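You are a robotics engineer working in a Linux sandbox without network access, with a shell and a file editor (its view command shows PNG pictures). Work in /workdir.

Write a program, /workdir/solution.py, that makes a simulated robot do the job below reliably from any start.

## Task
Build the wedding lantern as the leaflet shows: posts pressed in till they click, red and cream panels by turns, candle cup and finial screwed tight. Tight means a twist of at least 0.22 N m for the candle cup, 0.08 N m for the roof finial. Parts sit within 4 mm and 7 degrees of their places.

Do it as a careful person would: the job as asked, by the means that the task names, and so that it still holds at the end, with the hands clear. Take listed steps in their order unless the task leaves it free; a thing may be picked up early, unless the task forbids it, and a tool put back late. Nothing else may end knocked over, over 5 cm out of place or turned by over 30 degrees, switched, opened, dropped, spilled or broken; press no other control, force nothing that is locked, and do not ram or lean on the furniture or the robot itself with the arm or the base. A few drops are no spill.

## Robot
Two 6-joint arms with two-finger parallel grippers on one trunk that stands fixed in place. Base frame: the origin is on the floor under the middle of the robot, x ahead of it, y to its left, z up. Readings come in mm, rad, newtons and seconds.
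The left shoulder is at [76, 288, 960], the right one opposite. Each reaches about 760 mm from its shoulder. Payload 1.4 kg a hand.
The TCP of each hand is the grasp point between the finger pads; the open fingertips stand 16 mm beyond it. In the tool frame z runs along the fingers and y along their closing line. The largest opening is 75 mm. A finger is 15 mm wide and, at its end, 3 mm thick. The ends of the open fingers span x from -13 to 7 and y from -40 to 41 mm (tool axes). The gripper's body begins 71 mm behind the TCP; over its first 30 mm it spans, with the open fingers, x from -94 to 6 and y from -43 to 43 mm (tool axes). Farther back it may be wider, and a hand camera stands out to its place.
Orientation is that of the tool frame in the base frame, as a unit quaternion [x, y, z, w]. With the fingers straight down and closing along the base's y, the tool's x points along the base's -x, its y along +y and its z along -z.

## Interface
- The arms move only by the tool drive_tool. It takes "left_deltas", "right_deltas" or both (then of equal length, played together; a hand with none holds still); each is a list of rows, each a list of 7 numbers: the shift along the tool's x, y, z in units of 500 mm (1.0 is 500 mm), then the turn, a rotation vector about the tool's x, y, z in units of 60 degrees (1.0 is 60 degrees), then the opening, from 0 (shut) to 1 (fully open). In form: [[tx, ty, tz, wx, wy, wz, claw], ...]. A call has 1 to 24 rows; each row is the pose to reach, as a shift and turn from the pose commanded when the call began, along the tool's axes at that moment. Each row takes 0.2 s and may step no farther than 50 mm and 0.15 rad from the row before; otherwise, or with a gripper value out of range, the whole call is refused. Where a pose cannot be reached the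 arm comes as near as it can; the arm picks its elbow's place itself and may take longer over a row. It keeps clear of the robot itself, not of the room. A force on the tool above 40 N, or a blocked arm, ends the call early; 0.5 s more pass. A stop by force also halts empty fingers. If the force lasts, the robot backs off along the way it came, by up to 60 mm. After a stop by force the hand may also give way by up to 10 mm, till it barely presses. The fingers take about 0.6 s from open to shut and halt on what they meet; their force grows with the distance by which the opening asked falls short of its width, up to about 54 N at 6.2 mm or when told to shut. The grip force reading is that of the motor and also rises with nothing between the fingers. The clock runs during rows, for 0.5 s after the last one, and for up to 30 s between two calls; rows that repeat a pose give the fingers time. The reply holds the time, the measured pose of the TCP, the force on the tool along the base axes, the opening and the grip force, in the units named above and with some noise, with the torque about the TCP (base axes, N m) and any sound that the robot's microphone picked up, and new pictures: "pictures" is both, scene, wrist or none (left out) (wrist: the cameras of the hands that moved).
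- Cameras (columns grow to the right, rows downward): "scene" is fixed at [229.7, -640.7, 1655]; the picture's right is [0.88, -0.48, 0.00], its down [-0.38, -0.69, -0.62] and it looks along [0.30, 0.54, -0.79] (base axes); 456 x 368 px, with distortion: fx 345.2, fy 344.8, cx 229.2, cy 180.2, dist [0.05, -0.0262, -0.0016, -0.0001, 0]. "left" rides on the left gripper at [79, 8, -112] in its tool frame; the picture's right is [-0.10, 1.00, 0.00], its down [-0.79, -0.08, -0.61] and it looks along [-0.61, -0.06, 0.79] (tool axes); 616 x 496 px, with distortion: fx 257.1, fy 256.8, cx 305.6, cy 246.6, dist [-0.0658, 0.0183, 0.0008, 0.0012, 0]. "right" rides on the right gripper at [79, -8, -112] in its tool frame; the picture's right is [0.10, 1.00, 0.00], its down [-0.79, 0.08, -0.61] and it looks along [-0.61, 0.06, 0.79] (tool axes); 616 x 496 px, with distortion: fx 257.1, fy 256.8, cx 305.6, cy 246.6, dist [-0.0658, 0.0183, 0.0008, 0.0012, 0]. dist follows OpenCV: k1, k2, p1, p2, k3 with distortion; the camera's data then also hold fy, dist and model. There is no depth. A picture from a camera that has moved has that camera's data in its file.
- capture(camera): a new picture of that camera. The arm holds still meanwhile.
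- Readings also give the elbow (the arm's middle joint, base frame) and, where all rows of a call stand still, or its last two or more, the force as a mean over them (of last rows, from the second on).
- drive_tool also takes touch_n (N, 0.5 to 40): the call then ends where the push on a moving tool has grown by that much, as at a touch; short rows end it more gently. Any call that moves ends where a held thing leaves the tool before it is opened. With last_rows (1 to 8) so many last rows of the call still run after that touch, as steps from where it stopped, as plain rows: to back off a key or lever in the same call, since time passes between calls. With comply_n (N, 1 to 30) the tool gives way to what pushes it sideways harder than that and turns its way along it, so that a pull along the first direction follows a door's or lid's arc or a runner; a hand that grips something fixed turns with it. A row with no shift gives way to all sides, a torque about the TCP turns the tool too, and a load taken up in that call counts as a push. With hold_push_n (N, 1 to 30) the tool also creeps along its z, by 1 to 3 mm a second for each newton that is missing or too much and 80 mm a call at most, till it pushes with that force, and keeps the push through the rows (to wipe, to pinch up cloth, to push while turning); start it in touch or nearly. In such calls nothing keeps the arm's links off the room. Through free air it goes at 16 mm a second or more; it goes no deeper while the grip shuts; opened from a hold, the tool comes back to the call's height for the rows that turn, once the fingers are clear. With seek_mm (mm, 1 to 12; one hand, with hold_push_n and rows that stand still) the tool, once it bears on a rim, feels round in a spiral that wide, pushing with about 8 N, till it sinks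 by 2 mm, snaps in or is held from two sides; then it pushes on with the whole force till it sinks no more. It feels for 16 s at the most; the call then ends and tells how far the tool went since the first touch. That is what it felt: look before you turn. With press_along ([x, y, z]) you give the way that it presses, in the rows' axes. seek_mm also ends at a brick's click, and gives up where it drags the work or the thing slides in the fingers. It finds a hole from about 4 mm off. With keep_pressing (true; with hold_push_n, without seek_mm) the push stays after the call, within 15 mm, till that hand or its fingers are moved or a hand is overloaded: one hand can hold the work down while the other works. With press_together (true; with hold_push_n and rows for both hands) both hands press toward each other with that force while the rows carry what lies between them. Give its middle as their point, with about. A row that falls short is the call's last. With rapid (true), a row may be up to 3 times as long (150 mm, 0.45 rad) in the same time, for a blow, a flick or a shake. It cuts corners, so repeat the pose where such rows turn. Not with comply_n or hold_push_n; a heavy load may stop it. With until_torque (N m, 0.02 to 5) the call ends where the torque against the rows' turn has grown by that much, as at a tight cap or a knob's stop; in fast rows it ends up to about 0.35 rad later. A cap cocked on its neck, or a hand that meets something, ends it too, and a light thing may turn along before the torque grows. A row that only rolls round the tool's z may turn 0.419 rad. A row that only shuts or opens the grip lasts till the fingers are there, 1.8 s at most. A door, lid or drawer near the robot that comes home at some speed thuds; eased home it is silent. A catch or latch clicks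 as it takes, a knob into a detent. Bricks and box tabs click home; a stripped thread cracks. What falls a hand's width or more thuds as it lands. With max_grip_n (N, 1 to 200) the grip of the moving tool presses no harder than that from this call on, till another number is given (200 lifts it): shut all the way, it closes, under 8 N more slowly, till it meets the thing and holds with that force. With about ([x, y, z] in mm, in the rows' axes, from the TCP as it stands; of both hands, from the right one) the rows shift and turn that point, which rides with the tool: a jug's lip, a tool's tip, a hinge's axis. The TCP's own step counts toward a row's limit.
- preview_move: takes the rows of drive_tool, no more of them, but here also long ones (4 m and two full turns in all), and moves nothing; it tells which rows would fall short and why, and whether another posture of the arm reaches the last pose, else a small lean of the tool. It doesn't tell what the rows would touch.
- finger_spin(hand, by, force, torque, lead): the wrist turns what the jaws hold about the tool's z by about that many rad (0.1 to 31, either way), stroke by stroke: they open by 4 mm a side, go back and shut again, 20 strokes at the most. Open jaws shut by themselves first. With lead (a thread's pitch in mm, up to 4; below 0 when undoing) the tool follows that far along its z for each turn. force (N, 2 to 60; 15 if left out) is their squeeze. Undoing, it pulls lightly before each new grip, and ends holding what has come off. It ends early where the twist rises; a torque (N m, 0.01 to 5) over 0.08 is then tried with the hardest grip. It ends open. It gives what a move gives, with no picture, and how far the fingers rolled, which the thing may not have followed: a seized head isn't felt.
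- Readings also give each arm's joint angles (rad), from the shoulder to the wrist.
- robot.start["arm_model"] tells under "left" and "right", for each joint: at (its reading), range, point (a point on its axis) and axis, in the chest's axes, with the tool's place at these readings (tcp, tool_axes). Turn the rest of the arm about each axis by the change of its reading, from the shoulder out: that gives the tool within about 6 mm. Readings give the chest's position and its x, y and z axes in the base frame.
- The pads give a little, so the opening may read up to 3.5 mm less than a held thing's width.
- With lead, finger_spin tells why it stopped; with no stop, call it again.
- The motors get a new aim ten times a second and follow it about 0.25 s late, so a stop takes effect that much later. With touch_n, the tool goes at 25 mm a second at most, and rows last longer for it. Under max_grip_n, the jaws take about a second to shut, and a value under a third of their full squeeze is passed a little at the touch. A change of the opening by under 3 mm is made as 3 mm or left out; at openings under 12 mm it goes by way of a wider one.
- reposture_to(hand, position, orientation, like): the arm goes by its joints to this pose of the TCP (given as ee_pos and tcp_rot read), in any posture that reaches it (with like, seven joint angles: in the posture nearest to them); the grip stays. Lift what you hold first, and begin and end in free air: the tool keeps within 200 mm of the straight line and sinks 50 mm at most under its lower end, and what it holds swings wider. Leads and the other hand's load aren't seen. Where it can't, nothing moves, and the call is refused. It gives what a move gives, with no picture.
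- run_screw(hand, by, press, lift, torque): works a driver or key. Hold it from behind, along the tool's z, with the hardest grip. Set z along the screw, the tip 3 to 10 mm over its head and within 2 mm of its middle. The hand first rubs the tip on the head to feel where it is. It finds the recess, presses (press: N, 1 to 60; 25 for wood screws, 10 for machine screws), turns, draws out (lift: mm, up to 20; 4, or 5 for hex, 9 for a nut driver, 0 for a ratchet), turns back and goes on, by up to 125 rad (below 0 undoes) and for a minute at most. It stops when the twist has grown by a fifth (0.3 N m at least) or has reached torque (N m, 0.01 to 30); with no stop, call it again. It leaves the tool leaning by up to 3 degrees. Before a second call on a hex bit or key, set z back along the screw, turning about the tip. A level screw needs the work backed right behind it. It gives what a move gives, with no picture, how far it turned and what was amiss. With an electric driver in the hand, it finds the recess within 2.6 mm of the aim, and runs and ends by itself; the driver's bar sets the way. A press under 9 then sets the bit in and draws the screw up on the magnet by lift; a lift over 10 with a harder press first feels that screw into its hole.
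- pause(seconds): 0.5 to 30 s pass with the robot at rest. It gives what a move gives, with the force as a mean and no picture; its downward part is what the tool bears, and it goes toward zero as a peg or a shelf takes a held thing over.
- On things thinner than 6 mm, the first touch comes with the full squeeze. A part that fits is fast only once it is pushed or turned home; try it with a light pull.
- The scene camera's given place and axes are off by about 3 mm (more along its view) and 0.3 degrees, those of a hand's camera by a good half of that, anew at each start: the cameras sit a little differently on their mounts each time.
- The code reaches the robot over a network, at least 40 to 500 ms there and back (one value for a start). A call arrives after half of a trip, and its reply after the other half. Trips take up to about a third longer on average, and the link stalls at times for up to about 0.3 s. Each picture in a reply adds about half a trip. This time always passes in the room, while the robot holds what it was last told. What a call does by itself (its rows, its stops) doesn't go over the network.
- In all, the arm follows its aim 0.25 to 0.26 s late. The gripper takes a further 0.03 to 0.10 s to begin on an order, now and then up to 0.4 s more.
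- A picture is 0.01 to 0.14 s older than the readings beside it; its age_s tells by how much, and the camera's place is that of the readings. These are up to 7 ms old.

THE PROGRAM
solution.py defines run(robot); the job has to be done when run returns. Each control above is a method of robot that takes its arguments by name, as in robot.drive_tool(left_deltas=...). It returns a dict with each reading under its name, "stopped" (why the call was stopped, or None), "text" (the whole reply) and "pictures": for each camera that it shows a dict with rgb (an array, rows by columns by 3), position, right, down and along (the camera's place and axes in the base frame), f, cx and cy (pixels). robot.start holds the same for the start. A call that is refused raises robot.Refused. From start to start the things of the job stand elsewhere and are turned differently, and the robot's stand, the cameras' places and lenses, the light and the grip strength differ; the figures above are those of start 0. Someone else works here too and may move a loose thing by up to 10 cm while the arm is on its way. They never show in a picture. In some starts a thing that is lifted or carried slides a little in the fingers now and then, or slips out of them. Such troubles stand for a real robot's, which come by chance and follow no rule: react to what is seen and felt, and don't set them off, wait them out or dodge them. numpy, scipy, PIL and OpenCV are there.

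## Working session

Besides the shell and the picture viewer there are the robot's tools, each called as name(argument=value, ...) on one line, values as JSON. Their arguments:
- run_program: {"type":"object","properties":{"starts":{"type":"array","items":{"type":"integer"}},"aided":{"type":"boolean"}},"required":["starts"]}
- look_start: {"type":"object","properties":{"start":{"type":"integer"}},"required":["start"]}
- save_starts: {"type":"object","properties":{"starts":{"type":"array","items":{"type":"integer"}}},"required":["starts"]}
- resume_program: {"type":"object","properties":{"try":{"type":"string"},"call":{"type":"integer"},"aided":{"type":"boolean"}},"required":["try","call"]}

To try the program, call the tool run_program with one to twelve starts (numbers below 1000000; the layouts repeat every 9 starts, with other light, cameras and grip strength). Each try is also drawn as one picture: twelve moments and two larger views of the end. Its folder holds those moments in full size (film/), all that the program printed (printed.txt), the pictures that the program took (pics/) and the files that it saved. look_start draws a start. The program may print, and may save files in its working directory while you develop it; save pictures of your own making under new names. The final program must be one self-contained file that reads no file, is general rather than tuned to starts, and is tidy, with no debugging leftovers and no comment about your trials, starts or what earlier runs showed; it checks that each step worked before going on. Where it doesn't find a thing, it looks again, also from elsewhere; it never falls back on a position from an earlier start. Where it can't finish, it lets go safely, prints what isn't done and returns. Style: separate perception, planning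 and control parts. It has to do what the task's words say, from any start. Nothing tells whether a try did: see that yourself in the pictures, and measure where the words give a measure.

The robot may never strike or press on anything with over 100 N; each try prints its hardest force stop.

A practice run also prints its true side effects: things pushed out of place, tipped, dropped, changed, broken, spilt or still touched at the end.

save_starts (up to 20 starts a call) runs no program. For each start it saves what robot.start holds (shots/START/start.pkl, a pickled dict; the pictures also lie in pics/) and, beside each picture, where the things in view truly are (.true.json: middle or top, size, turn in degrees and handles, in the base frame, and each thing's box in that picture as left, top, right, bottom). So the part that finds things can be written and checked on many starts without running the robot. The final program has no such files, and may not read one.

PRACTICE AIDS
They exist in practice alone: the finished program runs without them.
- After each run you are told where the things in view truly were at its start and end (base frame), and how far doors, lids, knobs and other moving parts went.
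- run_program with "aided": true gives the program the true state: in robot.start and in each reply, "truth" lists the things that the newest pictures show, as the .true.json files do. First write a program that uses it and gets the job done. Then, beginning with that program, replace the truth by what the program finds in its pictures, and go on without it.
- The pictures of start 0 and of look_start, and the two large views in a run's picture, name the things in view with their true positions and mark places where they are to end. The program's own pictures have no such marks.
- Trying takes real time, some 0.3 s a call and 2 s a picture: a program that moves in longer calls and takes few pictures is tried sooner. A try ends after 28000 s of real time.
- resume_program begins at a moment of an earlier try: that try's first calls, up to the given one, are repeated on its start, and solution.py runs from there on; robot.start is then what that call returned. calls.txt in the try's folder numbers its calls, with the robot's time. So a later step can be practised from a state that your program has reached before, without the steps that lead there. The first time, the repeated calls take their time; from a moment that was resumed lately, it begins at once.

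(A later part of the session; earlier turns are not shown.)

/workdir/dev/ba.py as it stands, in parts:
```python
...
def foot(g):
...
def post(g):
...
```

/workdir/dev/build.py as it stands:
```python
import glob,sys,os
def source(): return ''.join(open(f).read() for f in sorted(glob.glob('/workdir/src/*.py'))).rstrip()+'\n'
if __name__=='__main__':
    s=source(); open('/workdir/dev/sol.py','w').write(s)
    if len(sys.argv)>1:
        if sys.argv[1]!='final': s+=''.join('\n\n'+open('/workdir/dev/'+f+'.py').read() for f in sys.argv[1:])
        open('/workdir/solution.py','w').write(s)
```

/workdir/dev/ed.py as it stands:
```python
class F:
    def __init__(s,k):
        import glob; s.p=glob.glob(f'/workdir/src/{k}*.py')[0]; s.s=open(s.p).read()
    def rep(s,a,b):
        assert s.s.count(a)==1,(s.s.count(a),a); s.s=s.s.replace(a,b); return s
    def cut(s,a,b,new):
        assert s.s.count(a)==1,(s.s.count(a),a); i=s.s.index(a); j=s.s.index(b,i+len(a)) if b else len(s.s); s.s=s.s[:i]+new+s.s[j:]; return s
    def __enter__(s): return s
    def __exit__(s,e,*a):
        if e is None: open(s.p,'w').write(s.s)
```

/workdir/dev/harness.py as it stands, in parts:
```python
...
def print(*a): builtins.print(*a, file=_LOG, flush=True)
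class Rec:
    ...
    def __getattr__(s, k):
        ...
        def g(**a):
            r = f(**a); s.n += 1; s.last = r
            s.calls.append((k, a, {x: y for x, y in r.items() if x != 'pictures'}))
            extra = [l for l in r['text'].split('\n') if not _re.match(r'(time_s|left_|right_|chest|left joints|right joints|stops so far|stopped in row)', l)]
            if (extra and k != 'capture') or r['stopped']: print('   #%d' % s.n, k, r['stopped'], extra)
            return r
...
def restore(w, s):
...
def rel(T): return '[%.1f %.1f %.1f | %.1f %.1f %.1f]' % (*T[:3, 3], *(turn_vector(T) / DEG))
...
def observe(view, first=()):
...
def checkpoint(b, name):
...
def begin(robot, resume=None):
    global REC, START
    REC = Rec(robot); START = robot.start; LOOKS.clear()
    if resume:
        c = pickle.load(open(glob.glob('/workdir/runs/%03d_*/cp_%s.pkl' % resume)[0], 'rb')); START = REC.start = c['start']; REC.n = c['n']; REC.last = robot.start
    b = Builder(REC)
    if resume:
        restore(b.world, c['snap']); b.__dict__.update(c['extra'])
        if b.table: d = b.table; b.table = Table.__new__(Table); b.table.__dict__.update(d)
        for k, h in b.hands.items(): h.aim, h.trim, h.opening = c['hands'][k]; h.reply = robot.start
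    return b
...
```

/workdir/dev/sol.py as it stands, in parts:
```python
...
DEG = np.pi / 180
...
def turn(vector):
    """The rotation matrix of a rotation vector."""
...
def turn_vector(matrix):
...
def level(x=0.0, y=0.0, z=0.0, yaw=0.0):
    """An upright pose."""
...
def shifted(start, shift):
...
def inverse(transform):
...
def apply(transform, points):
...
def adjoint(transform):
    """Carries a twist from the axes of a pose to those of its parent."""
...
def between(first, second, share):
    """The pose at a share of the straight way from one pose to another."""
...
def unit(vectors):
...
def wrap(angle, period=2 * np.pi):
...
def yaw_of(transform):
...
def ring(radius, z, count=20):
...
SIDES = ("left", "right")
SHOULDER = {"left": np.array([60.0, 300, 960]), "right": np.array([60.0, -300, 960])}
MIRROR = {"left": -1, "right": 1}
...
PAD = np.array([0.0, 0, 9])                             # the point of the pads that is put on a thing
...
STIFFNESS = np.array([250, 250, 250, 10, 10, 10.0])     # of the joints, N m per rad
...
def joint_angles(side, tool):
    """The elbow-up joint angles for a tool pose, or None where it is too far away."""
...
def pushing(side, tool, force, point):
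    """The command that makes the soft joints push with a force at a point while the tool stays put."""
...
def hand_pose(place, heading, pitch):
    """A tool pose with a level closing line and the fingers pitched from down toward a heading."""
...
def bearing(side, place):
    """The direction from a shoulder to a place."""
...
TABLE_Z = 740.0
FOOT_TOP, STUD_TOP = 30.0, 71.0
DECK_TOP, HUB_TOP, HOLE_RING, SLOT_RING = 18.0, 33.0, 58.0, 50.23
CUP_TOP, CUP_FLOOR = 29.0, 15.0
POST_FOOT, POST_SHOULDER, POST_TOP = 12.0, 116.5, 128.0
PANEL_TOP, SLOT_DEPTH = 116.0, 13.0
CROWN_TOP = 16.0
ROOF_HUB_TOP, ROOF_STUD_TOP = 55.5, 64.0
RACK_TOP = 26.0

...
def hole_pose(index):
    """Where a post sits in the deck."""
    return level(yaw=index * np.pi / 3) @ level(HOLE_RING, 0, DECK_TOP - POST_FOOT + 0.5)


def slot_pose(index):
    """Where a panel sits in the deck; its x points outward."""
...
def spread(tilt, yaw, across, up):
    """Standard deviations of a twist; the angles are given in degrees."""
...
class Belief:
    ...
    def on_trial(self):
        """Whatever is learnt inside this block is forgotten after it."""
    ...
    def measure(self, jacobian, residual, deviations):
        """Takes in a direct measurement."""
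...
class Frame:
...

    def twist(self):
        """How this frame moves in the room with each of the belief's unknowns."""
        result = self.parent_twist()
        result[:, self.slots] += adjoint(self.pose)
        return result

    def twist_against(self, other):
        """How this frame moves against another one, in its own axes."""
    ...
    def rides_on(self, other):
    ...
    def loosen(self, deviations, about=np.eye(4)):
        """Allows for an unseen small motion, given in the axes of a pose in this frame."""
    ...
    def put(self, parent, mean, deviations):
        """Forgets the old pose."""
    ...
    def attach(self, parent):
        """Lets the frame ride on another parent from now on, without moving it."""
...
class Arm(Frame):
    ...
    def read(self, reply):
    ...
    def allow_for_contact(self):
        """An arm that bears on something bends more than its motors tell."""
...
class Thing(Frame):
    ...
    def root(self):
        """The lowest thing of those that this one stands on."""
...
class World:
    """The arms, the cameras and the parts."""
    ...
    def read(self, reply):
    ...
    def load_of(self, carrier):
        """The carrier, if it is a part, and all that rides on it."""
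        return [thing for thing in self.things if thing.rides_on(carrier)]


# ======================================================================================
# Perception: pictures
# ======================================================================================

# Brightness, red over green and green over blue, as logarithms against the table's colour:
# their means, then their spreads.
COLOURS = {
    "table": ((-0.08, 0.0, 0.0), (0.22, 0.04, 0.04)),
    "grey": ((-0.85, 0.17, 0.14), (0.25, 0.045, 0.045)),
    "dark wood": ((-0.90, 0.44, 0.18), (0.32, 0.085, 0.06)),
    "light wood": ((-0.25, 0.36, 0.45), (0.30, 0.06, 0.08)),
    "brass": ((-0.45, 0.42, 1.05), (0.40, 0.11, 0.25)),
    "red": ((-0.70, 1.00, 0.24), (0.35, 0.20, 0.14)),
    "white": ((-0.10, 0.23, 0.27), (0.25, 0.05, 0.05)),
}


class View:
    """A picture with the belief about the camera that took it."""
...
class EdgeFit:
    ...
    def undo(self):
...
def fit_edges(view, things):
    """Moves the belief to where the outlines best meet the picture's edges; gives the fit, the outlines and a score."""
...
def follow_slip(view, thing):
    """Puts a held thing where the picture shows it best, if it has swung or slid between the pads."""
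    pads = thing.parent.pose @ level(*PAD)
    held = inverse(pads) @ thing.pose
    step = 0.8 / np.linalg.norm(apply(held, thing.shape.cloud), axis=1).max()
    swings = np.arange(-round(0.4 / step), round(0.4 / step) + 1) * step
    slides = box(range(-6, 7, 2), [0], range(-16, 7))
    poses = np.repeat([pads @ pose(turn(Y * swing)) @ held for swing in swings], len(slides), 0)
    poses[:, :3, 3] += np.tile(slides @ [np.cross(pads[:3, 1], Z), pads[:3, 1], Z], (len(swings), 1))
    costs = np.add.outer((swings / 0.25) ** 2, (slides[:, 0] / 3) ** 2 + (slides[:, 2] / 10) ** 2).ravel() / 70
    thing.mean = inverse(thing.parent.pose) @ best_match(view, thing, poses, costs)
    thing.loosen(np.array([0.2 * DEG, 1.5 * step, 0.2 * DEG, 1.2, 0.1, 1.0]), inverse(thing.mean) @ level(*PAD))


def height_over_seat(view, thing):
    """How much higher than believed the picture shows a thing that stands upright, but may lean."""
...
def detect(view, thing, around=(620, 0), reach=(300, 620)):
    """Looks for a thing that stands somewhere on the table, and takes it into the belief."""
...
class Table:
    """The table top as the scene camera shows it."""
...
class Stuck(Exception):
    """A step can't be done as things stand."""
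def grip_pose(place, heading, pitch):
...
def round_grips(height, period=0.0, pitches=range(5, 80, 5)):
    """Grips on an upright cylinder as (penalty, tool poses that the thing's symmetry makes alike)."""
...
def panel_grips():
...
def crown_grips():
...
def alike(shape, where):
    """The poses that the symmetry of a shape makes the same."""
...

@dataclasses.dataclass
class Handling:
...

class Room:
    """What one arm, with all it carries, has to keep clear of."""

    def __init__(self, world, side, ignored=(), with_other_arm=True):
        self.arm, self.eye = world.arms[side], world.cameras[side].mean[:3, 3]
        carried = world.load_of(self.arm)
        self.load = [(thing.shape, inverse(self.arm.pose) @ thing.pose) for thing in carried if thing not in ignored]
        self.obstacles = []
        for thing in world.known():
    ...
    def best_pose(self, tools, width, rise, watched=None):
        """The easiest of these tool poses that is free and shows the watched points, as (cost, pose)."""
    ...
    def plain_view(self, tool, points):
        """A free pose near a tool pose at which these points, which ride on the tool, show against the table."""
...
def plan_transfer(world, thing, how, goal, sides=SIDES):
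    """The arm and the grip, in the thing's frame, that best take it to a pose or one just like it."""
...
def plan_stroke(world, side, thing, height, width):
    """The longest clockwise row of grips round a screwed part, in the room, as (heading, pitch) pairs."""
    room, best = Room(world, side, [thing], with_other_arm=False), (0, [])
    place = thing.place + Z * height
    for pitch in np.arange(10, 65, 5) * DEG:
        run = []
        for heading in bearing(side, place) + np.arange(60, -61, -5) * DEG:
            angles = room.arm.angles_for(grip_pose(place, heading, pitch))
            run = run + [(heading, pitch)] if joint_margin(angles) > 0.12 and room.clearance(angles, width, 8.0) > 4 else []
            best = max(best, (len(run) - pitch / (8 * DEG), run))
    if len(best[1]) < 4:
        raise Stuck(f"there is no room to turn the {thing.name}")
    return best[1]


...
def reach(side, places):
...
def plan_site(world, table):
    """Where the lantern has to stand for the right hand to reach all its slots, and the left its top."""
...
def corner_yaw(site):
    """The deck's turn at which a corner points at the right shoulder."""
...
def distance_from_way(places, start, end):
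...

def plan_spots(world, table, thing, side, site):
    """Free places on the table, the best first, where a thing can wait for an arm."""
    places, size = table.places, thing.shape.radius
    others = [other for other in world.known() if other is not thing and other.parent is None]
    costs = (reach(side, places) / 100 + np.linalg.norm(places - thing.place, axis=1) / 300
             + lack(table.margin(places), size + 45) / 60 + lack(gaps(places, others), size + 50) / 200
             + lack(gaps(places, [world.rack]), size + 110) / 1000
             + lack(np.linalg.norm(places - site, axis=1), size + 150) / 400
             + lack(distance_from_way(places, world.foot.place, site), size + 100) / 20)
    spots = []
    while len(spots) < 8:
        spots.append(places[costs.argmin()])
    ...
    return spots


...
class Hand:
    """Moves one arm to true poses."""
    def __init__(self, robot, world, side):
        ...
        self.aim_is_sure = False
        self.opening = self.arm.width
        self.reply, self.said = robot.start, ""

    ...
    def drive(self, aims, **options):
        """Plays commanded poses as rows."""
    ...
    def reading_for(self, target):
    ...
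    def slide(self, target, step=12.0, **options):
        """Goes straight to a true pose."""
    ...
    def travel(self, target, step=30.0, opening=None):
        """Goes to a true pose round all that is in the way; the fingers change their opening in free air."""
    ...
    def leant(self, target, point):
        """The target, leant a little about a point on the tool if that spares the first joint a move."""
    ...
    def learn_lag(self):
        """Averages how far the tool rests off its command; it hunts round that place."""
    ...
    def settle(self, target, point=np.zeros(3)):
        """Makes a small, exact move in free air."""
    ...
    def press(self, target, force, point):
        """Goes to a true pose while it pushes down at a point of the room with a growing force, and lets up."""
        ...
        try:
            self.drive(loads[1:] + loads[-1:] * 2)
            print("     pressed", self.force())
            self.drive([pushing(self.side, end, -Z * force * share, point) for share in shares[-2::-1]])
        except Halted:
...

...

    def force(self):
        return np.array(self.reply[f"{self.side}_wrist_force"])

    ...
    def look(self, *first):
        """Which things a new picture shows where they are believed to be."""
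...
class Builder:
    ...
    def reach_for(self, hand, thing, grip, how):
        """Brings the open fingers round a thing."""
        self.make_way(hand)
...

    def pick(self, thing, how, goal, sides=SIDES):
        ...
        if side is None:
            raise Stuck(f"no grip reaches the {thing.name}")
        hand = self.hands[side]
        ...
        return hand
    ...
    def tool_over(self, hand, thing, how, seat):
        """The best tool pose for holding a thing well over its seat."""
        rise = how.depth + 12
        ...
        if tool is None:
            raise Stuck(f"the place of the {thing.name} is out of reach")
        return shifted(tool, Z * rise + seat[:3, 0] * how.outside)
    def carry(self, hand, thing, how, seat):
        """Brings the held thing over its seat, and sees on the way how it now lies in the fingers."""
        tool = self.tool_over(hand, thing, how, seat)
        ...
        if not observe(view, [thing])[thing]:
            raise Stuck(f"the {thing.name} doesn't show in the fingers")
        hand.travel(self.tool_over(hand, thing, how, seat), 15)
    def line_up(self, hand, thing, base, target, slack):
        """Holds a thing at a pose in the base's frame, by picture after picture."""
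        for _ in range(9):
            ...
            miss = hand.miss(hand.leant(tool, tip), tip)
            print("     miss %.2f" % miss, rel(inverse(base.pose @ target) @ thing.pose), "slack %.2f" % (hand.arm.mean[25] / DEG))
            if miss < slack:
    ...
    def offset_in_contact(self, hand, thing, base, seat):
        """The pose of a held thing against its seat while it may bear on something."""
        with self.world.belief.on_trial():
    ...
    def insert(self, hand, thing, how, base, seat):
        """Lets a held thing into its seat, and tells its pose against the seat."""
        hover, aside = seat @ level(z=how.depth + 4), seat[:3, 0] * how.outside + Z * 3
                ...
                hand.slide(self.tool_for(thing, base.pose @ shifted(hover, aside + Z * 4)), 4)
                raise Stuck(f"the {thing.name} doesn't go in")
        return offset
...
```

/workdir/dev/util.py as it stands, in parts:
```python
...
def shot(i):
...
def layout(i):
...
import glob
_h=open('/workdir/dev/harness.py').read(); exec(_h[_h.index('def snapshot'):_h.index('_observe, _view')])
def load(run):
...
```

View /workdir/view/a.png

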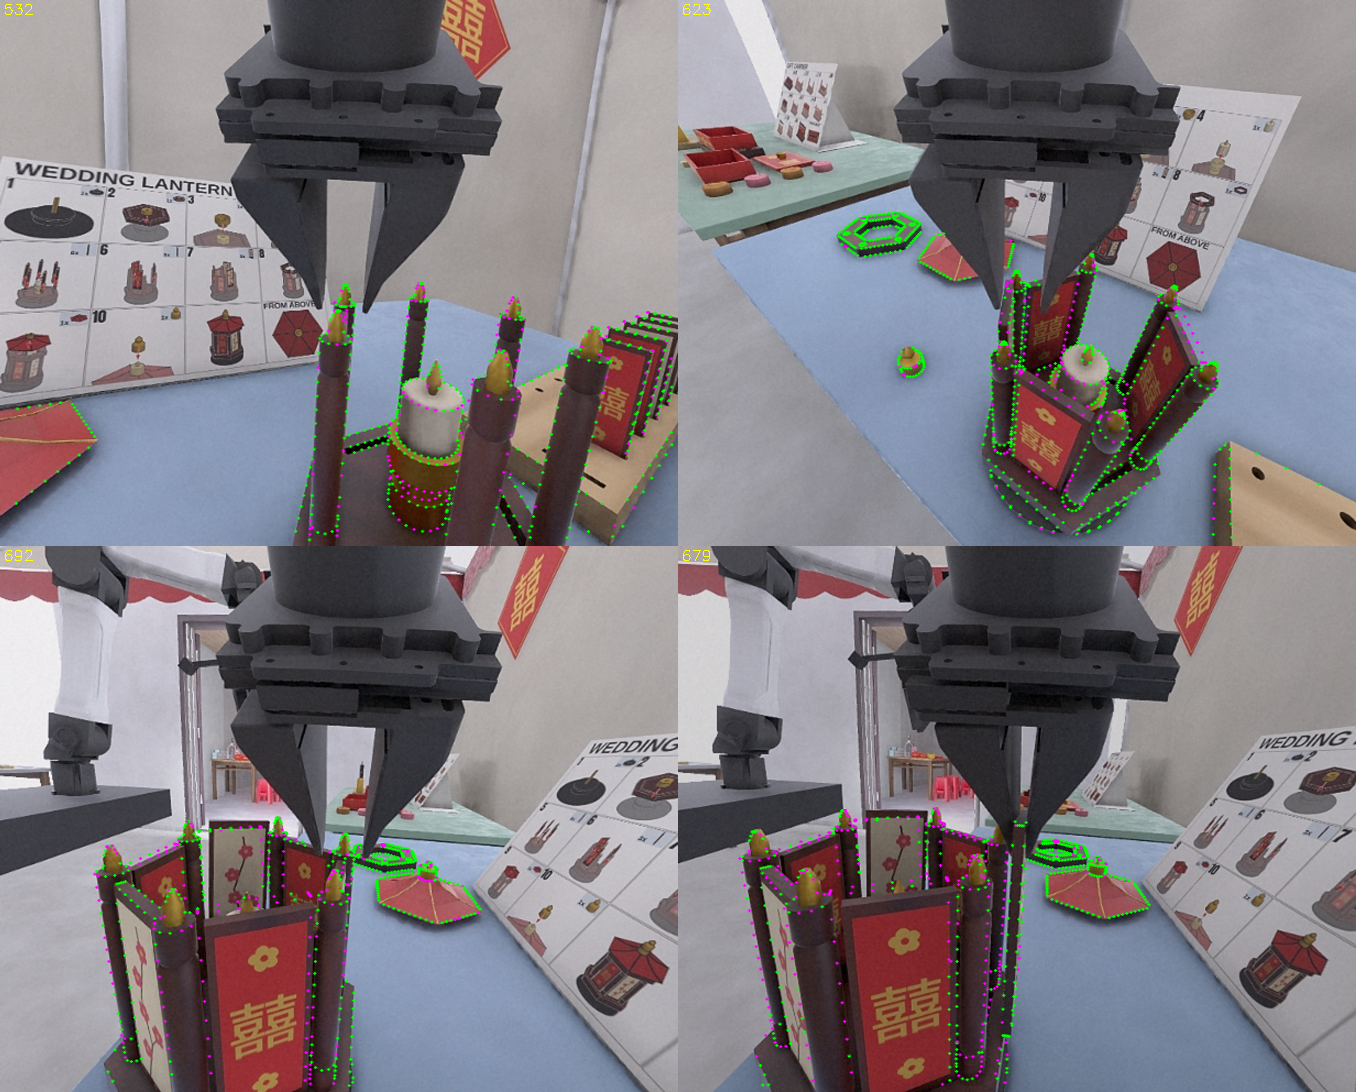

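```bash
cd /workdir/dev; cat > ../src/g_job.py <<'EOF'
# ======================================================================================
# The job
# ======================================================================================

class Builder:
    """Carries out the leaflet's steps, each of which is checked and, if need be, tried again."""

    ATTEMPTS = 7

    def __init__(self, robot):
        self.robot, self.world = robot, World(robot.start)
        self.hands = {side: Hand(robot, self.world, side) for side in SIDES}
        self.table = Table(View(self.world, "scene", robot.start["pictures"]["scene"]))

    def steps(self):
        world, step = self.world, functools.partial
        cup, finial = (world.cup, CUP, world.deck, level(z=HUB_TOP)), (world.finial, FINIAL, world.roof, level(z=ROOF_HUB_TOP))
        return [("finding the parts", self.survey),
                ("the deck", self.put_deck),
                ("the candle cup", step(self.screw_on, *cup)),
                ("the candle", step(self.install, world.candle, CANDLE, world.cup, level(z=CUP_FLOOR))),
                ("bringing the lantern within reach", self.draw_near),
                ("checking that the candle cup is tight", step(self.screw_on, *cup)),
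                *[(post.name, step(self.put_post, post)) for post in world.posts],
                *[(panel.name, step(self.put_panel, panel)) for panel in world.panels],
                ("checking the panels", self.check_panels),
                ("the crown", step(self.install, world.crown, CROWN, world.deck, level(z=CROWN_SEAT))),
                ("the roof", step(self.install, world.roof, ROOF, world.crown, level(z=ROOF_SEAT))),
                ("the finial", step(self.screw_on, *finial))]

    def build(self):
        steps = self.steps()
        while steps and self.attempt(*steps[0]):
            steps.pop(0)
        self.let_go()
        print("Not done: " + ", ".join(name for name, _ in steps) if steps else "The lantern is built.")

    def attempt(self, name, action):
        for _ in range(self.ATTEMPTS):
            try:
                self.take_stock()
                action()
                return True
            except (Stuck, self.robot.Refused) as trouble:
                print(f"{name}: {trouble}")
        return False

    def take_stock(self):
        """Notes what has left the fingers."""
        for hand in self.hands.values():
            thing = hand.load()
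            if thing and hand.set_opening(0, hand.squeeze) < 1.5:
                thing.attach(None)
                self.world.lose(thing)

    def let_go(self):
        """Puts down what the hands still hold, and takes them away."""
        for hand in self.hands.values():
            with contextlib.suppress(Stuck, self.robot.Refused):
                hand.travel(rest_pose(hand.side))

    # Finding things

    def outlooks(self, near=None):
        """Views of the table from one place after another, those nearest to a place first."""
        stands = list(OUTLOOKS)
        if near is not None:
            stands.sort(key=lambda stand: math.dist(stand[1][:3, 3], near))
        for side, tool in stands:
            hand = self.hands[side]
            self.make_way(hand)
            hand.travel(tool)
            yield hand.view()

    def survey(self):
        world = self.world
        view = View(world, "scene", self.robot.start["pictures"]["scene"])
        for thing in world.loose:
            if not thing.found and thing.shape.radius > 50:
                detect(view, thing)
        for count, view in enumerate(self.outlooks(), 1):
            observe(view)
            if all([thing.found or detect(view, thing) for thing in world.loose]) and count >= 3:
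                return
        raise Stuck("not found: " + ", ".join(thing.name for thing in world.loose if not thing.found))

    def find(self, thing):
        """Searches for a thing that isn't where it was."""
        last = thing.place
        for view in self.outlooks(last):
            observe(view)
            if detect(view, thing, last, (160, 160)) or detect(view, thing):
                return
        raise Stuck(f"the {thing.name} isn't found")

    # Moving things

    def make_way(self, hand):
        other = self.hands[SIDES[hand.side == "left"]]
        if math.dist(other.arm.place, rest_pose(other.side)[:3, 3]) > 40:
            other.travel(rest_pose(other.side))

    def reach_for(self, hand, thing, grip, how):
        """Brings the open fingers round a thing."""
        self.make_way(hand)
        hand.travel(shifted(thing.pose @ grip, Z * 30), opening=how.opening)
        thing.root.loosen(spread(0, 0.5 * bool(thing.root.shape.period), 1.0, 0))
        view = hand.view()
        if observe(view, [thing])[thing] is False:
            last = thing.root.place
            if thing.parent is None:
                self.world.lose(thing)
                detect(view, thing, last, (130, 130))
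            raise Stuck(f"the {thing.name} isn't where it was")
        hand.learn_lag()
        hand.slide(shifted(thing.pose @ grip, Z * 3), 8)
        hand.look(thing)
        hand.learn_lag()
        hand.settle(thing.pose @ grip)

    def pick(self, thing, how, goal, sides=SIDES):
        """Takes a thing in a grip that suits its goal, unless a hand has it, and tells which hand."""
        for hand in self.hands.values():
            if hand.load() is thing:
                return hand
        if not thing.found:
            self.find(thing)
        side, grip = plan_transfer(self.world, thing, how, goal, sides)
        if side is None:
            raise Stuck(f"no grip reaches the {thing.name}")
        hand = self.hands[side]
        self.reach_for(hand, thing, grip, how)
        width = hand.set_opening(0, how.squeeze)
        if not -4.5 < width - how.width < 3:
            hand.set_opening(how.opening)
            hand.slide(shifted(hand.arm.pose, Z * 30), 8)
            raise Stuck(f"the fingers missed the {thing.name}")
        take_hold(hand.arm, thing, grip)
        hand.slide(shifted(hand.arm.pose, Z * how.lift), 6)
        return hand

    def tool_over(self, hand, thing, how, seat):
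        """The best tool pose for holding a thing well over its seat."""
        rise = how.depth + 12
        tools = [goal @ inverse(thing.mean) for goal in alike(thing.shape, seat)]
        tool = Room(self.world, hand.side, [thing]).best_pose(tools, how.opening, rise, how.mouth(seat))[1]
        if tool is None:
            raise Stuck(f"the place of the {thing.name} is out of reach")
        return shifted(tool, Z * rise + seat[:3, 0] * how.outside)

    def carry(self, hand, thing, how, seat):
        """Brings the held thing over its seat, and sees on the way how it now lies in the fingers."""
        tool = self.tool_over(hand, thing, how, seat)
        if thing.shape.thin.any():
            end = thing.shape.cloud[thing.shape.cloud[:, 2] < 15]
            margins = np.vstack([apply(thing.mean, end[::4] + aside) for aside in ring(8, 0, 4)])
            tool = Room(self.world, hand.side).plain_view(tool, margins)
        hand.travel(tool, 22)
        view = hand.view()
        follow_slip(view, thing)
        if not observe(view, [thing])[thing]:
            raise Stuck(f"the {thing.name} doesn't show in the fingers")
        print("     held", rel(thing.mean), hand.arm.width)
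        tool = self.tool_over(hand, thing, how, seat)
        if math.dist(tool[:3, 3], hand.arm.place) > 8:
            hand.travel(tool, 15)

    def line_up(self, hand, thing, base, target, slack):
        """Holds a thing at a pose in the base's frame, by picture after picture."""
        for count in range(10):
            allow_for_slip(thing, 0.05 if thing.shape.thin.any() else 0.5)
            seen = hand.look(base, thing)
            if not any(seen.get(part) for part in self.world.load_of(base.root)):
                raise Stuck(f"the {base.name} isn't where it was")
            hand.learn_lag()
            tool, tip = tool_for(thing, base.pose @ target), thing.mean[:3, 3]
            miss = hand.miss(hand.leant(tool, tip), tip)
            print("     miss %.2f" % miss, rel(inverse(base.pose @ target) @ thing.pose), "slack %.2f" % (hand.arm.mean[25] / DEG))
            if miss < slack * max(1, count / 4):
                return
            hand.settle(tool, tip)
        raise Stuck(f"the {thing.name} doesn't line up")

    def offset_in_contact(self, hand, thing, base, seat):
        """The pose of a held thing against its seat while it may bear on something."""
        with self.world.belief.on_trial():
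            hand.arm.allow_for_contact()
            allow_for_slip(thing, 1.5)
            hand.look(base, thing)
            offset = inverse(base.pose @ seat) @ thing.pose
        print("     offset", rel(offset), hand.force())
        return offset

    def lower(self, hand, thing, goal):
        hand.slide(hand.leant(tool_for(thing, goal), thing.mean[:3, 3]), 2.5)

    def insert(self, hand, thing, how, base, seat):
        """Lets a held thing into its seat, and tells its pose against the seat."""
        hover, aside = seat @ level(z=how.depth + 4), seat[:3, 0] * how.outside + Z * 3
        if how.outside:
            self.line_up(hand, thing, base, shifted(hover, aside), 1.2)
            hand.settle(tool_for(thing, base.pose @ hover), thing.mean[:3, 3])
        self.line_up(hand, thing, base, hover, how.slack)
        for allowed in sorted({max(how.depth - 2.5, how.rest), how.rest}, reverse=True):
            self.lower(hand, thing, base.pose @ seat @ level(z=allowed - 4))
            offset = self.offset_in_contact(hand, thing, base, seat)
            if offset[2, 3] > allowed:
                hand.slide(tool_for(thing, base.pose @ hover @ level(z=3)), 3)
                hand.slide(tool_for(thing, base.pose @ shifted(hover, aside + Z * 4)), 4)
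                raise Stuck(f"the {thing.name} doesn't go in")
        return offset

    def bring(self, thing, how, base, seat, sides=SIDES):
        """Takes a thing into its seat; tells the hand that still holds it, and its pose against the seat."""
        hand = self.pick(thing, how, base.pose @ seat, sides)
        self.carry(hand, thing, how, base.pose @ seat)
        hand.said = ""
        return hand, self.insert(hand, thing, how, base, seat)

    def release(self, hand, thing, how, base, where):
        thing.put(base, where, how.play)
        base.root.loosen(spread(0, 0.2, 0.3, 0))
        hand.set_opening(how.opening)
        hand.slide(shifted(hand.arm.pose, Z * 25), 8)
        if hand.look(base, thing)[thing] is False and not thing.shape.thin.any():
            print("   ?? missed after release")

    def install(self, thing, how, base, seat, sides=SIDES):
        hand, offset = self.bring(thing, how, base, seat, sides)
        self.release(hand, thing, how, base, seat @ level(yaw=nearest_alike(thing.shape, yaw_of(offset), how.keyed)))

    def set_aside(self, thing, how, side, site):
        """Puts a thing down on a free spot, near the arm that will need it."""
        spots = (level(*spot) for spot in plan_spots(self.world, self.table, thing, side, site))
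        spot = next((spot for spot in spots if plan_transfer(self.world, thing, how, spot)[0]), None)
        if spot is None:
            raise Stuck(f"there is no free spot for the {thing.name}")
        hand = self.pick(thing, how, spot)
        self.carry(hand, thing, how, spot)
        hand.settle(tool_for(thing, spot @ level(z=6)), thing.mean[:3, 3])
        hand.slide(tool_for(thing, spot @ level(z=-3)), 3)
        thing.put(None, level(*thing.place[:2], TABLE_Z, yaw_of(thing.pose)), spread(0.1, 2, 2, 0.2))
        hand.set_opening(how.opening)
        hand.slide(shifted(hand.arm.pose, Z * 35), 8)
        hand.look(thing)

    # The leaflet's steps

    def put_deck(self):
        world = self.world
        yaw = corner_yaw(plan_site(world, self.table)) - yaw_of(world.foot.pose)
        self.install(world.deck, DECK, world.foot, level(z=FOOT_TOP, yaw=yaw))

    def draw_near(self):
        """Slides the lantern by its cup to where the arms reach all of it."""
        world = self.world
        site = plan_site(world, self.table)
        while math.dist(site, world.foot.place) > 12 or abs(wrap(corner_yaw(site) - yaw_of(world.deck.pose), np.pi / 3)) > 6 * DEG:
            for thing, how, side in ((world.finial, FINIAL, "right"), (world.roof, ROOF, "left"), (world.crown, CROWN, "left")):
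                if in_the_way(thing, world.foot.place, site):
                    self.set_aside(thing, how, side, site)
            self.drag(site)
            break

    def drag(self, site):
        world = self.world
        yaw = yaw_of(world.deck.pose)
        move = level(*site, yaw + wrap(corner_yaw(site) - yaw, np.pi / 3)) @ inverse(level(*world.foot.place, yaw))
        side, grip = plan_transfer(world, world.cup, CUP, move @ world.cup.pose, ["right"])
        if side is None:
            raise Stuck("no grip reaches the candle cup")
        hand = self.hands[side]
        self.reach_for(hand, world.cup, grip, CUP)
        hand.set_opening(0)
        in_hand = inverse(hand.arm.pose) @ world.foot.pose
        try:
            hand.haul(move @ hand.arm.pose)
        finally:
            end = hand.arm.pose @ in_hand
            world.foot.put(None, level(*end[:2, 3], TABLE_Z, yaw_of(end)), spread(0.1, 3, 5, 0.3))
            hand.set_opening(CUP.opening)
        hand.slide(shifted(hand.arm.pose, Z * 30), 8)
        hand.look(world.deck)

    def put_post(self, post):
        """Presses a post into the farthest free hole till it clicks."""
        deck = self.world.deck
        taken = [other.place for other in self.world.posts if other.parent is deck and other is not post]
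        holes = [hole for hole in map(hole_pose, range(6)) if all(math.dist((deck.pose @ hole)[:3, 3], place) > 20 for place in taken)]
        hole = max(holes, key=lambda hole: reach("right", (deck.pose @ hole)[:3, 3]))
        hand, _ = self.bring(post, POST, deck, hole, ["right"])
        for force in (8, 15, 21, 25, 28):
            if "snap" not in hand.said:
                hand.press(hand.leant(tool_for(post, deck.pose @ hole), post.mean[:3, 3]), force, post.place)
        if "snap" not in hand.said:
            hand.slide(tool_for(post, deck.pose @ hole @ level(z=POST.depth + 8)), 3)
            raise Stuck(f"the {post.name} doesn't click")
        self.release(hand, post, POST, deck, hole)

    def put_panel(self, panel):
        self.install(panel, PANEL, self.world.deck, slot_pose(PANEL_SLOTS[self.world.panels.index(panel)]), ["right"])

    def check_panels(self):
        """Looks at the panels' tops, and puts in again those that stand proud."""
        world, hand = self.world, self.hands["right"]
        for panel in world.panels:
            if panel.parent is not world.deck:
                self.put_panel(panel)
        hand.travel(overlook("right", world.deck.place + Z * PANEL_TOP))
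        view = hand.view()
        observe(view, [world.deck])
        for panel, slot in zip(world.panels, PANEL_SLOTS):
            height = height_over_seat(view, panel)
            print("     height", panel.name, height)
            if height > 4:
                panel.put(world.deck, slot_pose(slot) @ level(z=height), spread(1.5, 2, 2, 1))
                self.put_panel(panel)
                raise Stuck(f"the {panel.name} stood proud")

    def screw_on(self, thing, how, base, seat):
        """Sets a part on its thread, unless it is there, and turns it stroke by stroke till it is tight."""
        if thing.parent is not base:
            hand, offset = self.bring(thing, how, base, seat, ["right"])
            axis = (base.pose @ seat)[:3, 3]
            with contextlib.suppress(Stuck):
                hand.sweep([level(*axis, -angle) @ level(*-axis) @ shifted(hand.arm.pose, -Z) for angle in np.arange(5, 35, 5) * DEG])
            self.release(hand, thing, how, base, seat @ level(z=offset[2, 3]))
        hand = self.hands["right"]
        stroke = plan_stroke(self.world, hand.side, thing, how.height, how.opening)
        print("   stroke", len(stroke), stroke[0][1] / DEG)

        def grips(sunk=0.0):
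            return [grip_pose(thing.place + Z * (how.height - sunk), *angles) for angles in stroke]

        self.reach_for(hand, thing, inverse(thing.pose) @ grips()[0], how)
        heights, tight = [], False
        while not tight:
            heights.append((inverse(seat) @ thing.mean)[2, 3])
            print("   height %.2f" % heights[-1], rel(base.pose))
            if len(heights) > 9 and heights[-9] - heights[-1] < 0.5:
                thing.attach(None)
                raise Stuck(f"the thread of the {thing.name} doesn't catch")
            hand.set_opening(0)
            if heights[-1] > 1.3:
                hand.sweep(grips(1.0)[1:])
            else:
                tight = hand.wind(grips(1.0)[1:], how.torque)
            hand.set_opening(how.opening)
            if not tight:
                hand.sweep(grips()[::-2] + grips()[:1])
                thing.loosen(spread(0.1, 0, 0.1, 0.4))
                base.root.loosen(spread(0, 1, 0.3, 0))
                hand.look(base, thing)
                hand.learn_lag()
                hand.settle(grips()[0])
        thing.put(base, seat, spread(0.2, 0, 0.2, 0.2))
        base.root.loosen(spread(0, 3, 1, 0))
        hand.slide(shifted(hand.arm.pose, Z * 30), 8)
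        hand.look(base, thing)


def run(robot):
    Builder(robot).build()
EOF
python3 - <<'EOF'
from ed import F
with F('b') as f:
    f.rep('''CROWN_TOP = 16.0
ROOF_HUB_TOP, ROOF_STUD_TOP = 55.5, 64.0
''','''PANEL_SLOTS = (0, 2, 4, 1, 3, 5)        # of the three red panels, then of the three cream ones
CROWN_SEAT, CROWN_TOP = 123.0, 16.0
ROOF_SEAT, ROOF_HUB_TOP, ROOF_STUD_TOP = 7.0, 55.5, 64.0
''')
with F('c') as f:
    f.rep('''        return [thing for thing in self.things if thing.rides_on(carrier)]
''','''        return [thing for thing in self.things if thing.rides_on(carrier)]

    def lose(self, thing):
        for rider in self.load_of(thing):
            rider.found = False


def take_hold(arm, thing, grip):
    """Lets a thing ride on a hand, centred between the pads."""
    thing.attach(arm)
    thing.loosen(np.array([1.0 * DEG, 1.0 * DEG, 1.0 * DEG, 0.5, 1.5, 0.3]), grip)
    tool, held = inverse(thing.mean @ grip), [0, 2, 4]
    link = adjoint(inverse(grip)) @ thing.twist_against(arm)
    arm.belief.measure(link[held], np.r_[turn_vector(tool), tool[:3, 3]][held], np.array([0.3 * DEG, 0.5 * DEG, 0.3]))


def allow_for_slip(thing, size=1.0):
    """A held thing can swing and slide between the pads."""
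    thing.loosen(size * np.array([0.1 * DEG, 1.0 * DEG, 0.1 * DEG, 0.5, 0.05, 0.5]), inverse(thing.mean) @ level(*PAD))
''')
with F('d') as f:
    f.rep('''    """Puts a held thing where the picture shows it best, if it has swung or slid between the pads."""
''','''    """Puts a held thing where the picture shows it best, if it has swung or slid between the pads."""
    allow_for_slip(thing)
    fit, _, score = fit_edges(view, [thing])
    fit.undo()
    if score > 0.82:
        return
    print("     slip? %.2f" % score)
''')
with F('e') as f:
    f.cut('@dataclasses.dataclass','class Room:','''def nearest_alike(shape, yaw, keyed=True):
    """The turn nearest to a given one at which a shape looks as it does unturned; any turn if it isn't keyed."""
    return yaw - wrap(yaw, shape.period) if shape.period and keyed else yaw


def tool_for(thing, goal):
    """The tool pose that brings a held thing to a pose, or to one just like it, nearest to now."""
    return goal @ level(yaw=nearest_alike(thing.shape, yaw_of(inverse(goal) @ thing.pose))) @ inverse(thing.mean)


def stand(side, azimuth, out, up, pitch):
    """A tool pose that faces away from the shoulder; the angles are given in degrees."""
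    place = SHOULDER[side] * [1, 1, 0] + turn(Z * azimuth * DEG) @ [out, 0, up]
    return hand_pose(place, azimuth * DEG, pitch * DEG)


def rest_pose(side):
    return stand(side, -10 * MIRROR[side], 300, 1000, 10)


def overlook(side, place):
    """A tool pose from which the hand's camera looks down at a place from nearby."""
    return stand(side, bearing(side, place) / DEG, reach(side, place) - 75, place[2] + 95, 10)


OUTLOOKS = [(side, stand(side, *where)) for side, *where in (
    ("left", -25, 400, 1000, 15), ("right", 25, 400, 1000, 15), ("right", 30, 470, 940, 25), ("left", -35, 470, 940, 25),
    ("left", 5, 430, 980, 20), ("right", -10, 430, 980, 20), ("right", 45, 400, 960, 10), ("left", -50, 400, 960, 10))]


@dataclasses.dataclass
class Handling:
    """How a part is held and put in."""

    grips: list
    width: float                # of the part between the pads
    depth: float                # how far over its seat it first meets the lantern
    play: np.ndarray            # how exactly it lies in its seat
    keyed: bool = True          # whether its seat sets its turn
    lift: float = 20.0          # how far it is raised straight out of where it waits
    slack: float = 0.8          # how near it has to be lined up
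    rest: float = 2.0           # how far over its seat it may come to rest before it is pressed or screwed
    squeeze: float = 200.0
    spare: float = 16.0         # how much wider than the part the fingers open
    outside: float = 0.0        # how far outside its seat it is brought first
    torque: float = 0.0         # to which it is tightened, in N m

    @property
    def opening(self):
        return self.width + self.spare

    @property
    def height(self):
        """Where the pads hold it."""
        return apply(self.grips[0][1][0], PAD)[2]

    def mouth(self, seat):
        """Points round where the part goes in."""
        return apply(seat, ring(7, self.depth + 1, 8))


DECK = Handling(round_grips(DECK_TOP + 11, np.pi / 3), 32.4, STUD_TOP - FOOT_TOP, spread(0.2, 1, 0.4, 0.3),
                keyed=False, slack=1.0, spare=20)
CUP = Handling(round_grips(21), 40, 8, spread(0.7, 0, 0.4, 0.7), rest=6.5, torque=0.33)
CANDLE = Handling(round_grips(29), 31, CUP_TOP - CUP_FLOOR, spread(0.3, 0, 0.4, 0.4), slack=0.6, rest=3, squeeze=20)
POST = Handling(round_grips(96), 12.8, POST_FOOT, spread(0.2, 0, 0.15, 0.3), lift=22, rest=9.7, spare=18)
PANEL = Handling(panel_grips(), 5, SLOT_DEPTH, np.array([0.2 * DEG, 1.0 * DEG, 0.4 * DEG, 0.2, 0.4, 0.2]),
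                 lift=30, slack=0.5, rest=3.5, outside=18)
CROWN = Handling(crown_grips(), 24.2, POST_TOP - POST_SHOULDER, spread(0.2, 0.5, 0.5, 0.5), rest=3)
ROOF = Handling(round_grips(48, np.pi / 3, range(5, 90, 5)), 26, CROWN_TOP - ROOF_SEAT, spread(0.3, 1.5, 1, 0.5),
                rest=3, spare=20)
FINIAL = Handling(round_grips(11.5), 24, ROOF_STUD_TOP - ROOF_HUB_TOP, spread(0.7, 0, 0.4, 0.7),
                  slack=0.6, rest=7, torque=0.17)


''')
    f.rep('np.arange(60, -61, -5) * DEG','np.arange(45, -46, -5) * DEG')
    f.rep('''def plan_spots(''','''def in_the_way(thing, start, site):
    """Whether a thing stands too near the lantern's way to its site."""
    size = thing.shape.radius
    return distance_from_way(thing.place, start, site) < size + 75 or math.dist(thing.place, site) < size + 100


def plan_spots(''')
with F('f') as f:
    f.rep('''        self.opening = self.arm.width
''','''        self.opening, self.squeeze = self.arm.width, 200.0
''')
    f.rep('''            print("     pressed", self.force())
''','')
    f.cut('    def twist(self):','    def force(self):','''    def haul(self, target):
        """Slides a heavy thing that the fingers hold to a true pose, pulling and taking some of its weight."""
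        start = self.arm.pose
        way = (target - start)[:3, 3]
        readings = [self.reading_for(between(start, target, share))
                    for share in np.linspace(0, 1, int(np.linalg.norm(way) / 6) + 4)]
        self.drive([pushing(self.side, reading, 6 * unit(way) + 6 * Z, reading[:3, 3]) for reading in readings])
        self.drive([between(self.aim, readings[-1], share) for share in (0.5, 1)])
        self.trim = np.eye(4)

    def sweep(self, targets):
        """Goes through a row of true poses that lie close together."""
        self.drive([self.reading_for(target) @ self.trim for target in targets])

    def wind(self, targets, torque):
        """Turns something clockwise pose by pose, and tells whether it came to resist with a torque."""
        for target in targets:
            self.sweep([target])
            print("      twist %.2f" % self.twist(), self.reply[f"{self.side}_moment"], self.force())
            if self.twist() > torque + 0.08:
                return True
        return False

    def twist(self):
        """The torque about the upright with which the hand turns something clockwise."""
        lag = turn_vector(self.arm.reading @ inverse(self.aim))[2]
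        return (0.8 * STIFFNESS[5] * lag + self.reply[f"{self.side}_moment"][2]) / 2

    def set_opening(self, opening, squeeze=200.0):
        self.opening, self.squeeze = opening, squeeze
        self.drive([self.aim], max_grip_n=squeeze)
        return self.arm.width

    def load(self):
        """The thing that the fingers are believed to hold, if any."""
        return next((thing for thing in self.world.things if thing.parent is self.arm), None)

''')
EOF
cat > x.py <<'EOF'
def script(robot):
    b = begin(robot, (20, 'panel2')); w = b.world; h = b.hands['right']; l = b.hands['left']; h.aim_is_sure = True
    for p in w.posts:
        k = min(range(6), key=lambda i: np.linalg.norm(hole_pose(i)[:3, 3] - p.mean[:3, 3])); p.put(w.deck, hole_pose(k), POST.play)
    for p, k in zip(w.panels[:3], PANEL_SLOTS): p.put(w.deck, slot_pose(k), PANEL.play)
    go(b, 'cream panel 1', 'the roof')
EOF
cat >> harness.py <<'EOF'
def go(b, first=None, last=None):
    steps = b.steps(); names = [n for n, _ in steps]
    for k in range(names.index(first) if first else 0, names.index(last) + 1 if last else len(steps)):
        print('STEP', names[k]); t0 = time.process_time()
        if not b.attempt(*steps[k]): print('FAILED', names[k]); builtins.print('FAILED', names[k]); return False
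        checkpoint(b, 's%d' % k); print('   cpu %.1f' % (time.process_time() - t0))
    return True
EOF
python3 - <<'EOF'
s=open('harness.py').read()
s=s.replace("""restore(b.world, c['snap']); b.__dict__.update(c['extra'])
        if b.table: d = b.table; b.table = Table.__new__(Table); b.table.__dict__.update(d)
""","""restore(b.world, c['snap']); b.__dict__.update({k: v for k, v in c['extra'].items() if k != 'table'})
""").replace("h.aim, h.trim, h.opening = c['hands'][k]; h.reply = robot.start","h.aim, h.trim, h.opening = c['hands'][k]; h.reply = robot.start; h.aim_is_sure = True")
open('harness.py','w').write(s)
EOF
python3 build.py harness x; python3 -c "
from util import *
for i in range(9):
    w=layout(i); s,_=shot(i); T=Table(View(World(s),'scene',s['pictures']['scene'])); site=plan_site(w,T)
    print(i,site,w.foot.place,[(t.name,in_the_way(t,w.foot.place,site),round(math.dist(t.place,site))) for t in (w.finial,w.roof,w.crown)], 'reach L %.0f'%reach('left',site), joint_angles('right',overlook('right',site+Z*146))/DEG)
"
```

```text
0 [490. -75. 740.] [599. -68. 740.] [('finial', np.True_, 85), ('roof', np.False_, 328), ('crown', np.False_, 468)] reach L 571 [27.62 32.92 60.86 76.21 90.   -0.  ]
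1 [495. -65. 740.] [618. -72. 740.] [('finial', np.True_, 35), ('roof', np.False_, 299), ('crown', np.False_, 445)] reach L 568 [28.38 35.67 56.46 77.86 90.   -0.  ]
2 [475. -50. 740.] [567. -82. 740.] [('finial', np.True_, 86), ('roof', np.False_, 321), ('crown', np.False_, 367)] reach L 543 [31.07 32.68 61.24 76.07 90.    0.  ]
3 [500. -95. 740.] [572. -97. 740.] [('finial', np.True_, 95), ('roof', np.False_, 313), ('crown', np.False_, 402)] reach L 591 [24.98 32.95 60.82 76.23 90.    0.  ]
4 [490. -75. 740.] [569. -97. 740.] [('finial', np.True_, 74), ('roof', np.False_, 321), ('crown', np.False_, 402)] reach L 571 [27.62 32.92 60.86 76.21 90.   -0.  ]
5 [500. -95. 740.] [ 606. -150.  740.] [('finial', np.True_, 76), ('roof', np.False_, 374), ('crown', np.False_, 396)] reach L 591 [24.98 32.95 60.82 76.23 90.    0.  ]
6 [495. -85. 740.] [603. -55. 740.] [('finial', np.True_, 107), ('roof', np.False_, 370), ('crown', np.False_, 439)] reach L 581 [26.3 32.9 60.9 76.2 90.   0. ]
7 [455. -15. 740.] [585. -45. 740.] [('finial', np.True_, 72), ('roof', np.False_, 320), ('crown', np.False_, 373)] reach L 505 [35.81 33.44 60.04 76.52 90.    0.  ]
8 [460. -20. 740.] [583.  10. 740.] [('finial', np.False_, 129), ('roof', np.False_, 415), ('crown', np.False_, 430)] reach L 512 [34.99 33.79 59.48 76.72 90.    0.  ]
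```

resume_program(try="020_start0", call=583, aided=true)

```text
start 0: the program ran to its end; ended at 1250 s after 296 calls; force stops 0; side effects: none; picture: runs/021_start0/film.png
truly, at the start (base frame, mm): lantern deck middle [533.0, 154.0, 756.0], turned -98.0 degrees; battery candle middle [460.0, -56.0, 768.0], turned -119.0 degrees; wedding panel middle [477.0, -225.0, 803.0], turned -90.0 degrees; blossom panel middle [476.0, -387.0, 803.0], turned -90.0 degrees; wedding panel middle [477.0, -279.0, 803.0], turned -90.0 degrees; blossom panel middle [476.0, -441.0, 803.0], turned -90.0 degrees; wedding panel middle [476.0, -333.0, 803.0], turned -90.0 degrees; blossom panel middle [475.0, -495.0, 803.0], turned -90.0 degrees; lantern crown middle [661.0, 361.0, 748.0], turned -98.0 degrees; lantern roof middle [696.0, 180.0, 772.0], turned -96.0 degrees; candle cup middle [493.0, 36.0, 754.0], turned -108.0 degrees; lantern post middle [548.0, -226.0, 818.0], turned -90.0 degrees; lantern post middle [548.0, -280.0, 818.0], turned -90.0 degrees; lantern post middle [547.0, -334.0, 818.0], turned -90.0 degrees; lantern post middle [547.0, -388.0, 818.0], turned -90.0 degrees; lantern post middle [547.0, -442.0, 818.0], turned -90.0 degrees
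truly, at the end (base frame, mm): lantern deck middle [504.0, -76.0, 786.0], turned -95.0 degrees; wedding panel middle [454.0, -71.0, 833.0], turned -5.0 degrees; blossom panel middle [473.0, -119.0, 833.0], turned -125.0 degrees; wedding panel middle [525.0, -122.0, 833.0], turned -65.0 degrees; lantern crown middle [505.0, -76.0, 902.0], turned -155.0 degrees; lantern roof middle [506.0, -77.0, 934.0], turned -96.0 degrees; candle cup middle [504.0, -75.0, 817.0], turned -110.0 degrees; lantern post middle [551.0, -109.0, 841.0], turned -65.0 degrees; lantern post middle [457.0, -42.0, 841.0], turned -45.0 degrees; lantern post middle [499.0, -134.0, 841.0], turned -45.0 degrees; lantern post middle [452.0, -100.0, 842.0], turned -46.0 degrees; roof finial middle [489.0, 95.0, 757.0], turned -78.0 degrees; lantern foot middle [504.0, -75.0, 776.0], turned -99.0 degrees; panel rack middle [504.0, -360.0, 753.0], turned -90.0 degrees; leaflet middle [877.0, 19.0, 873.0], turned -95.0 degrees
```

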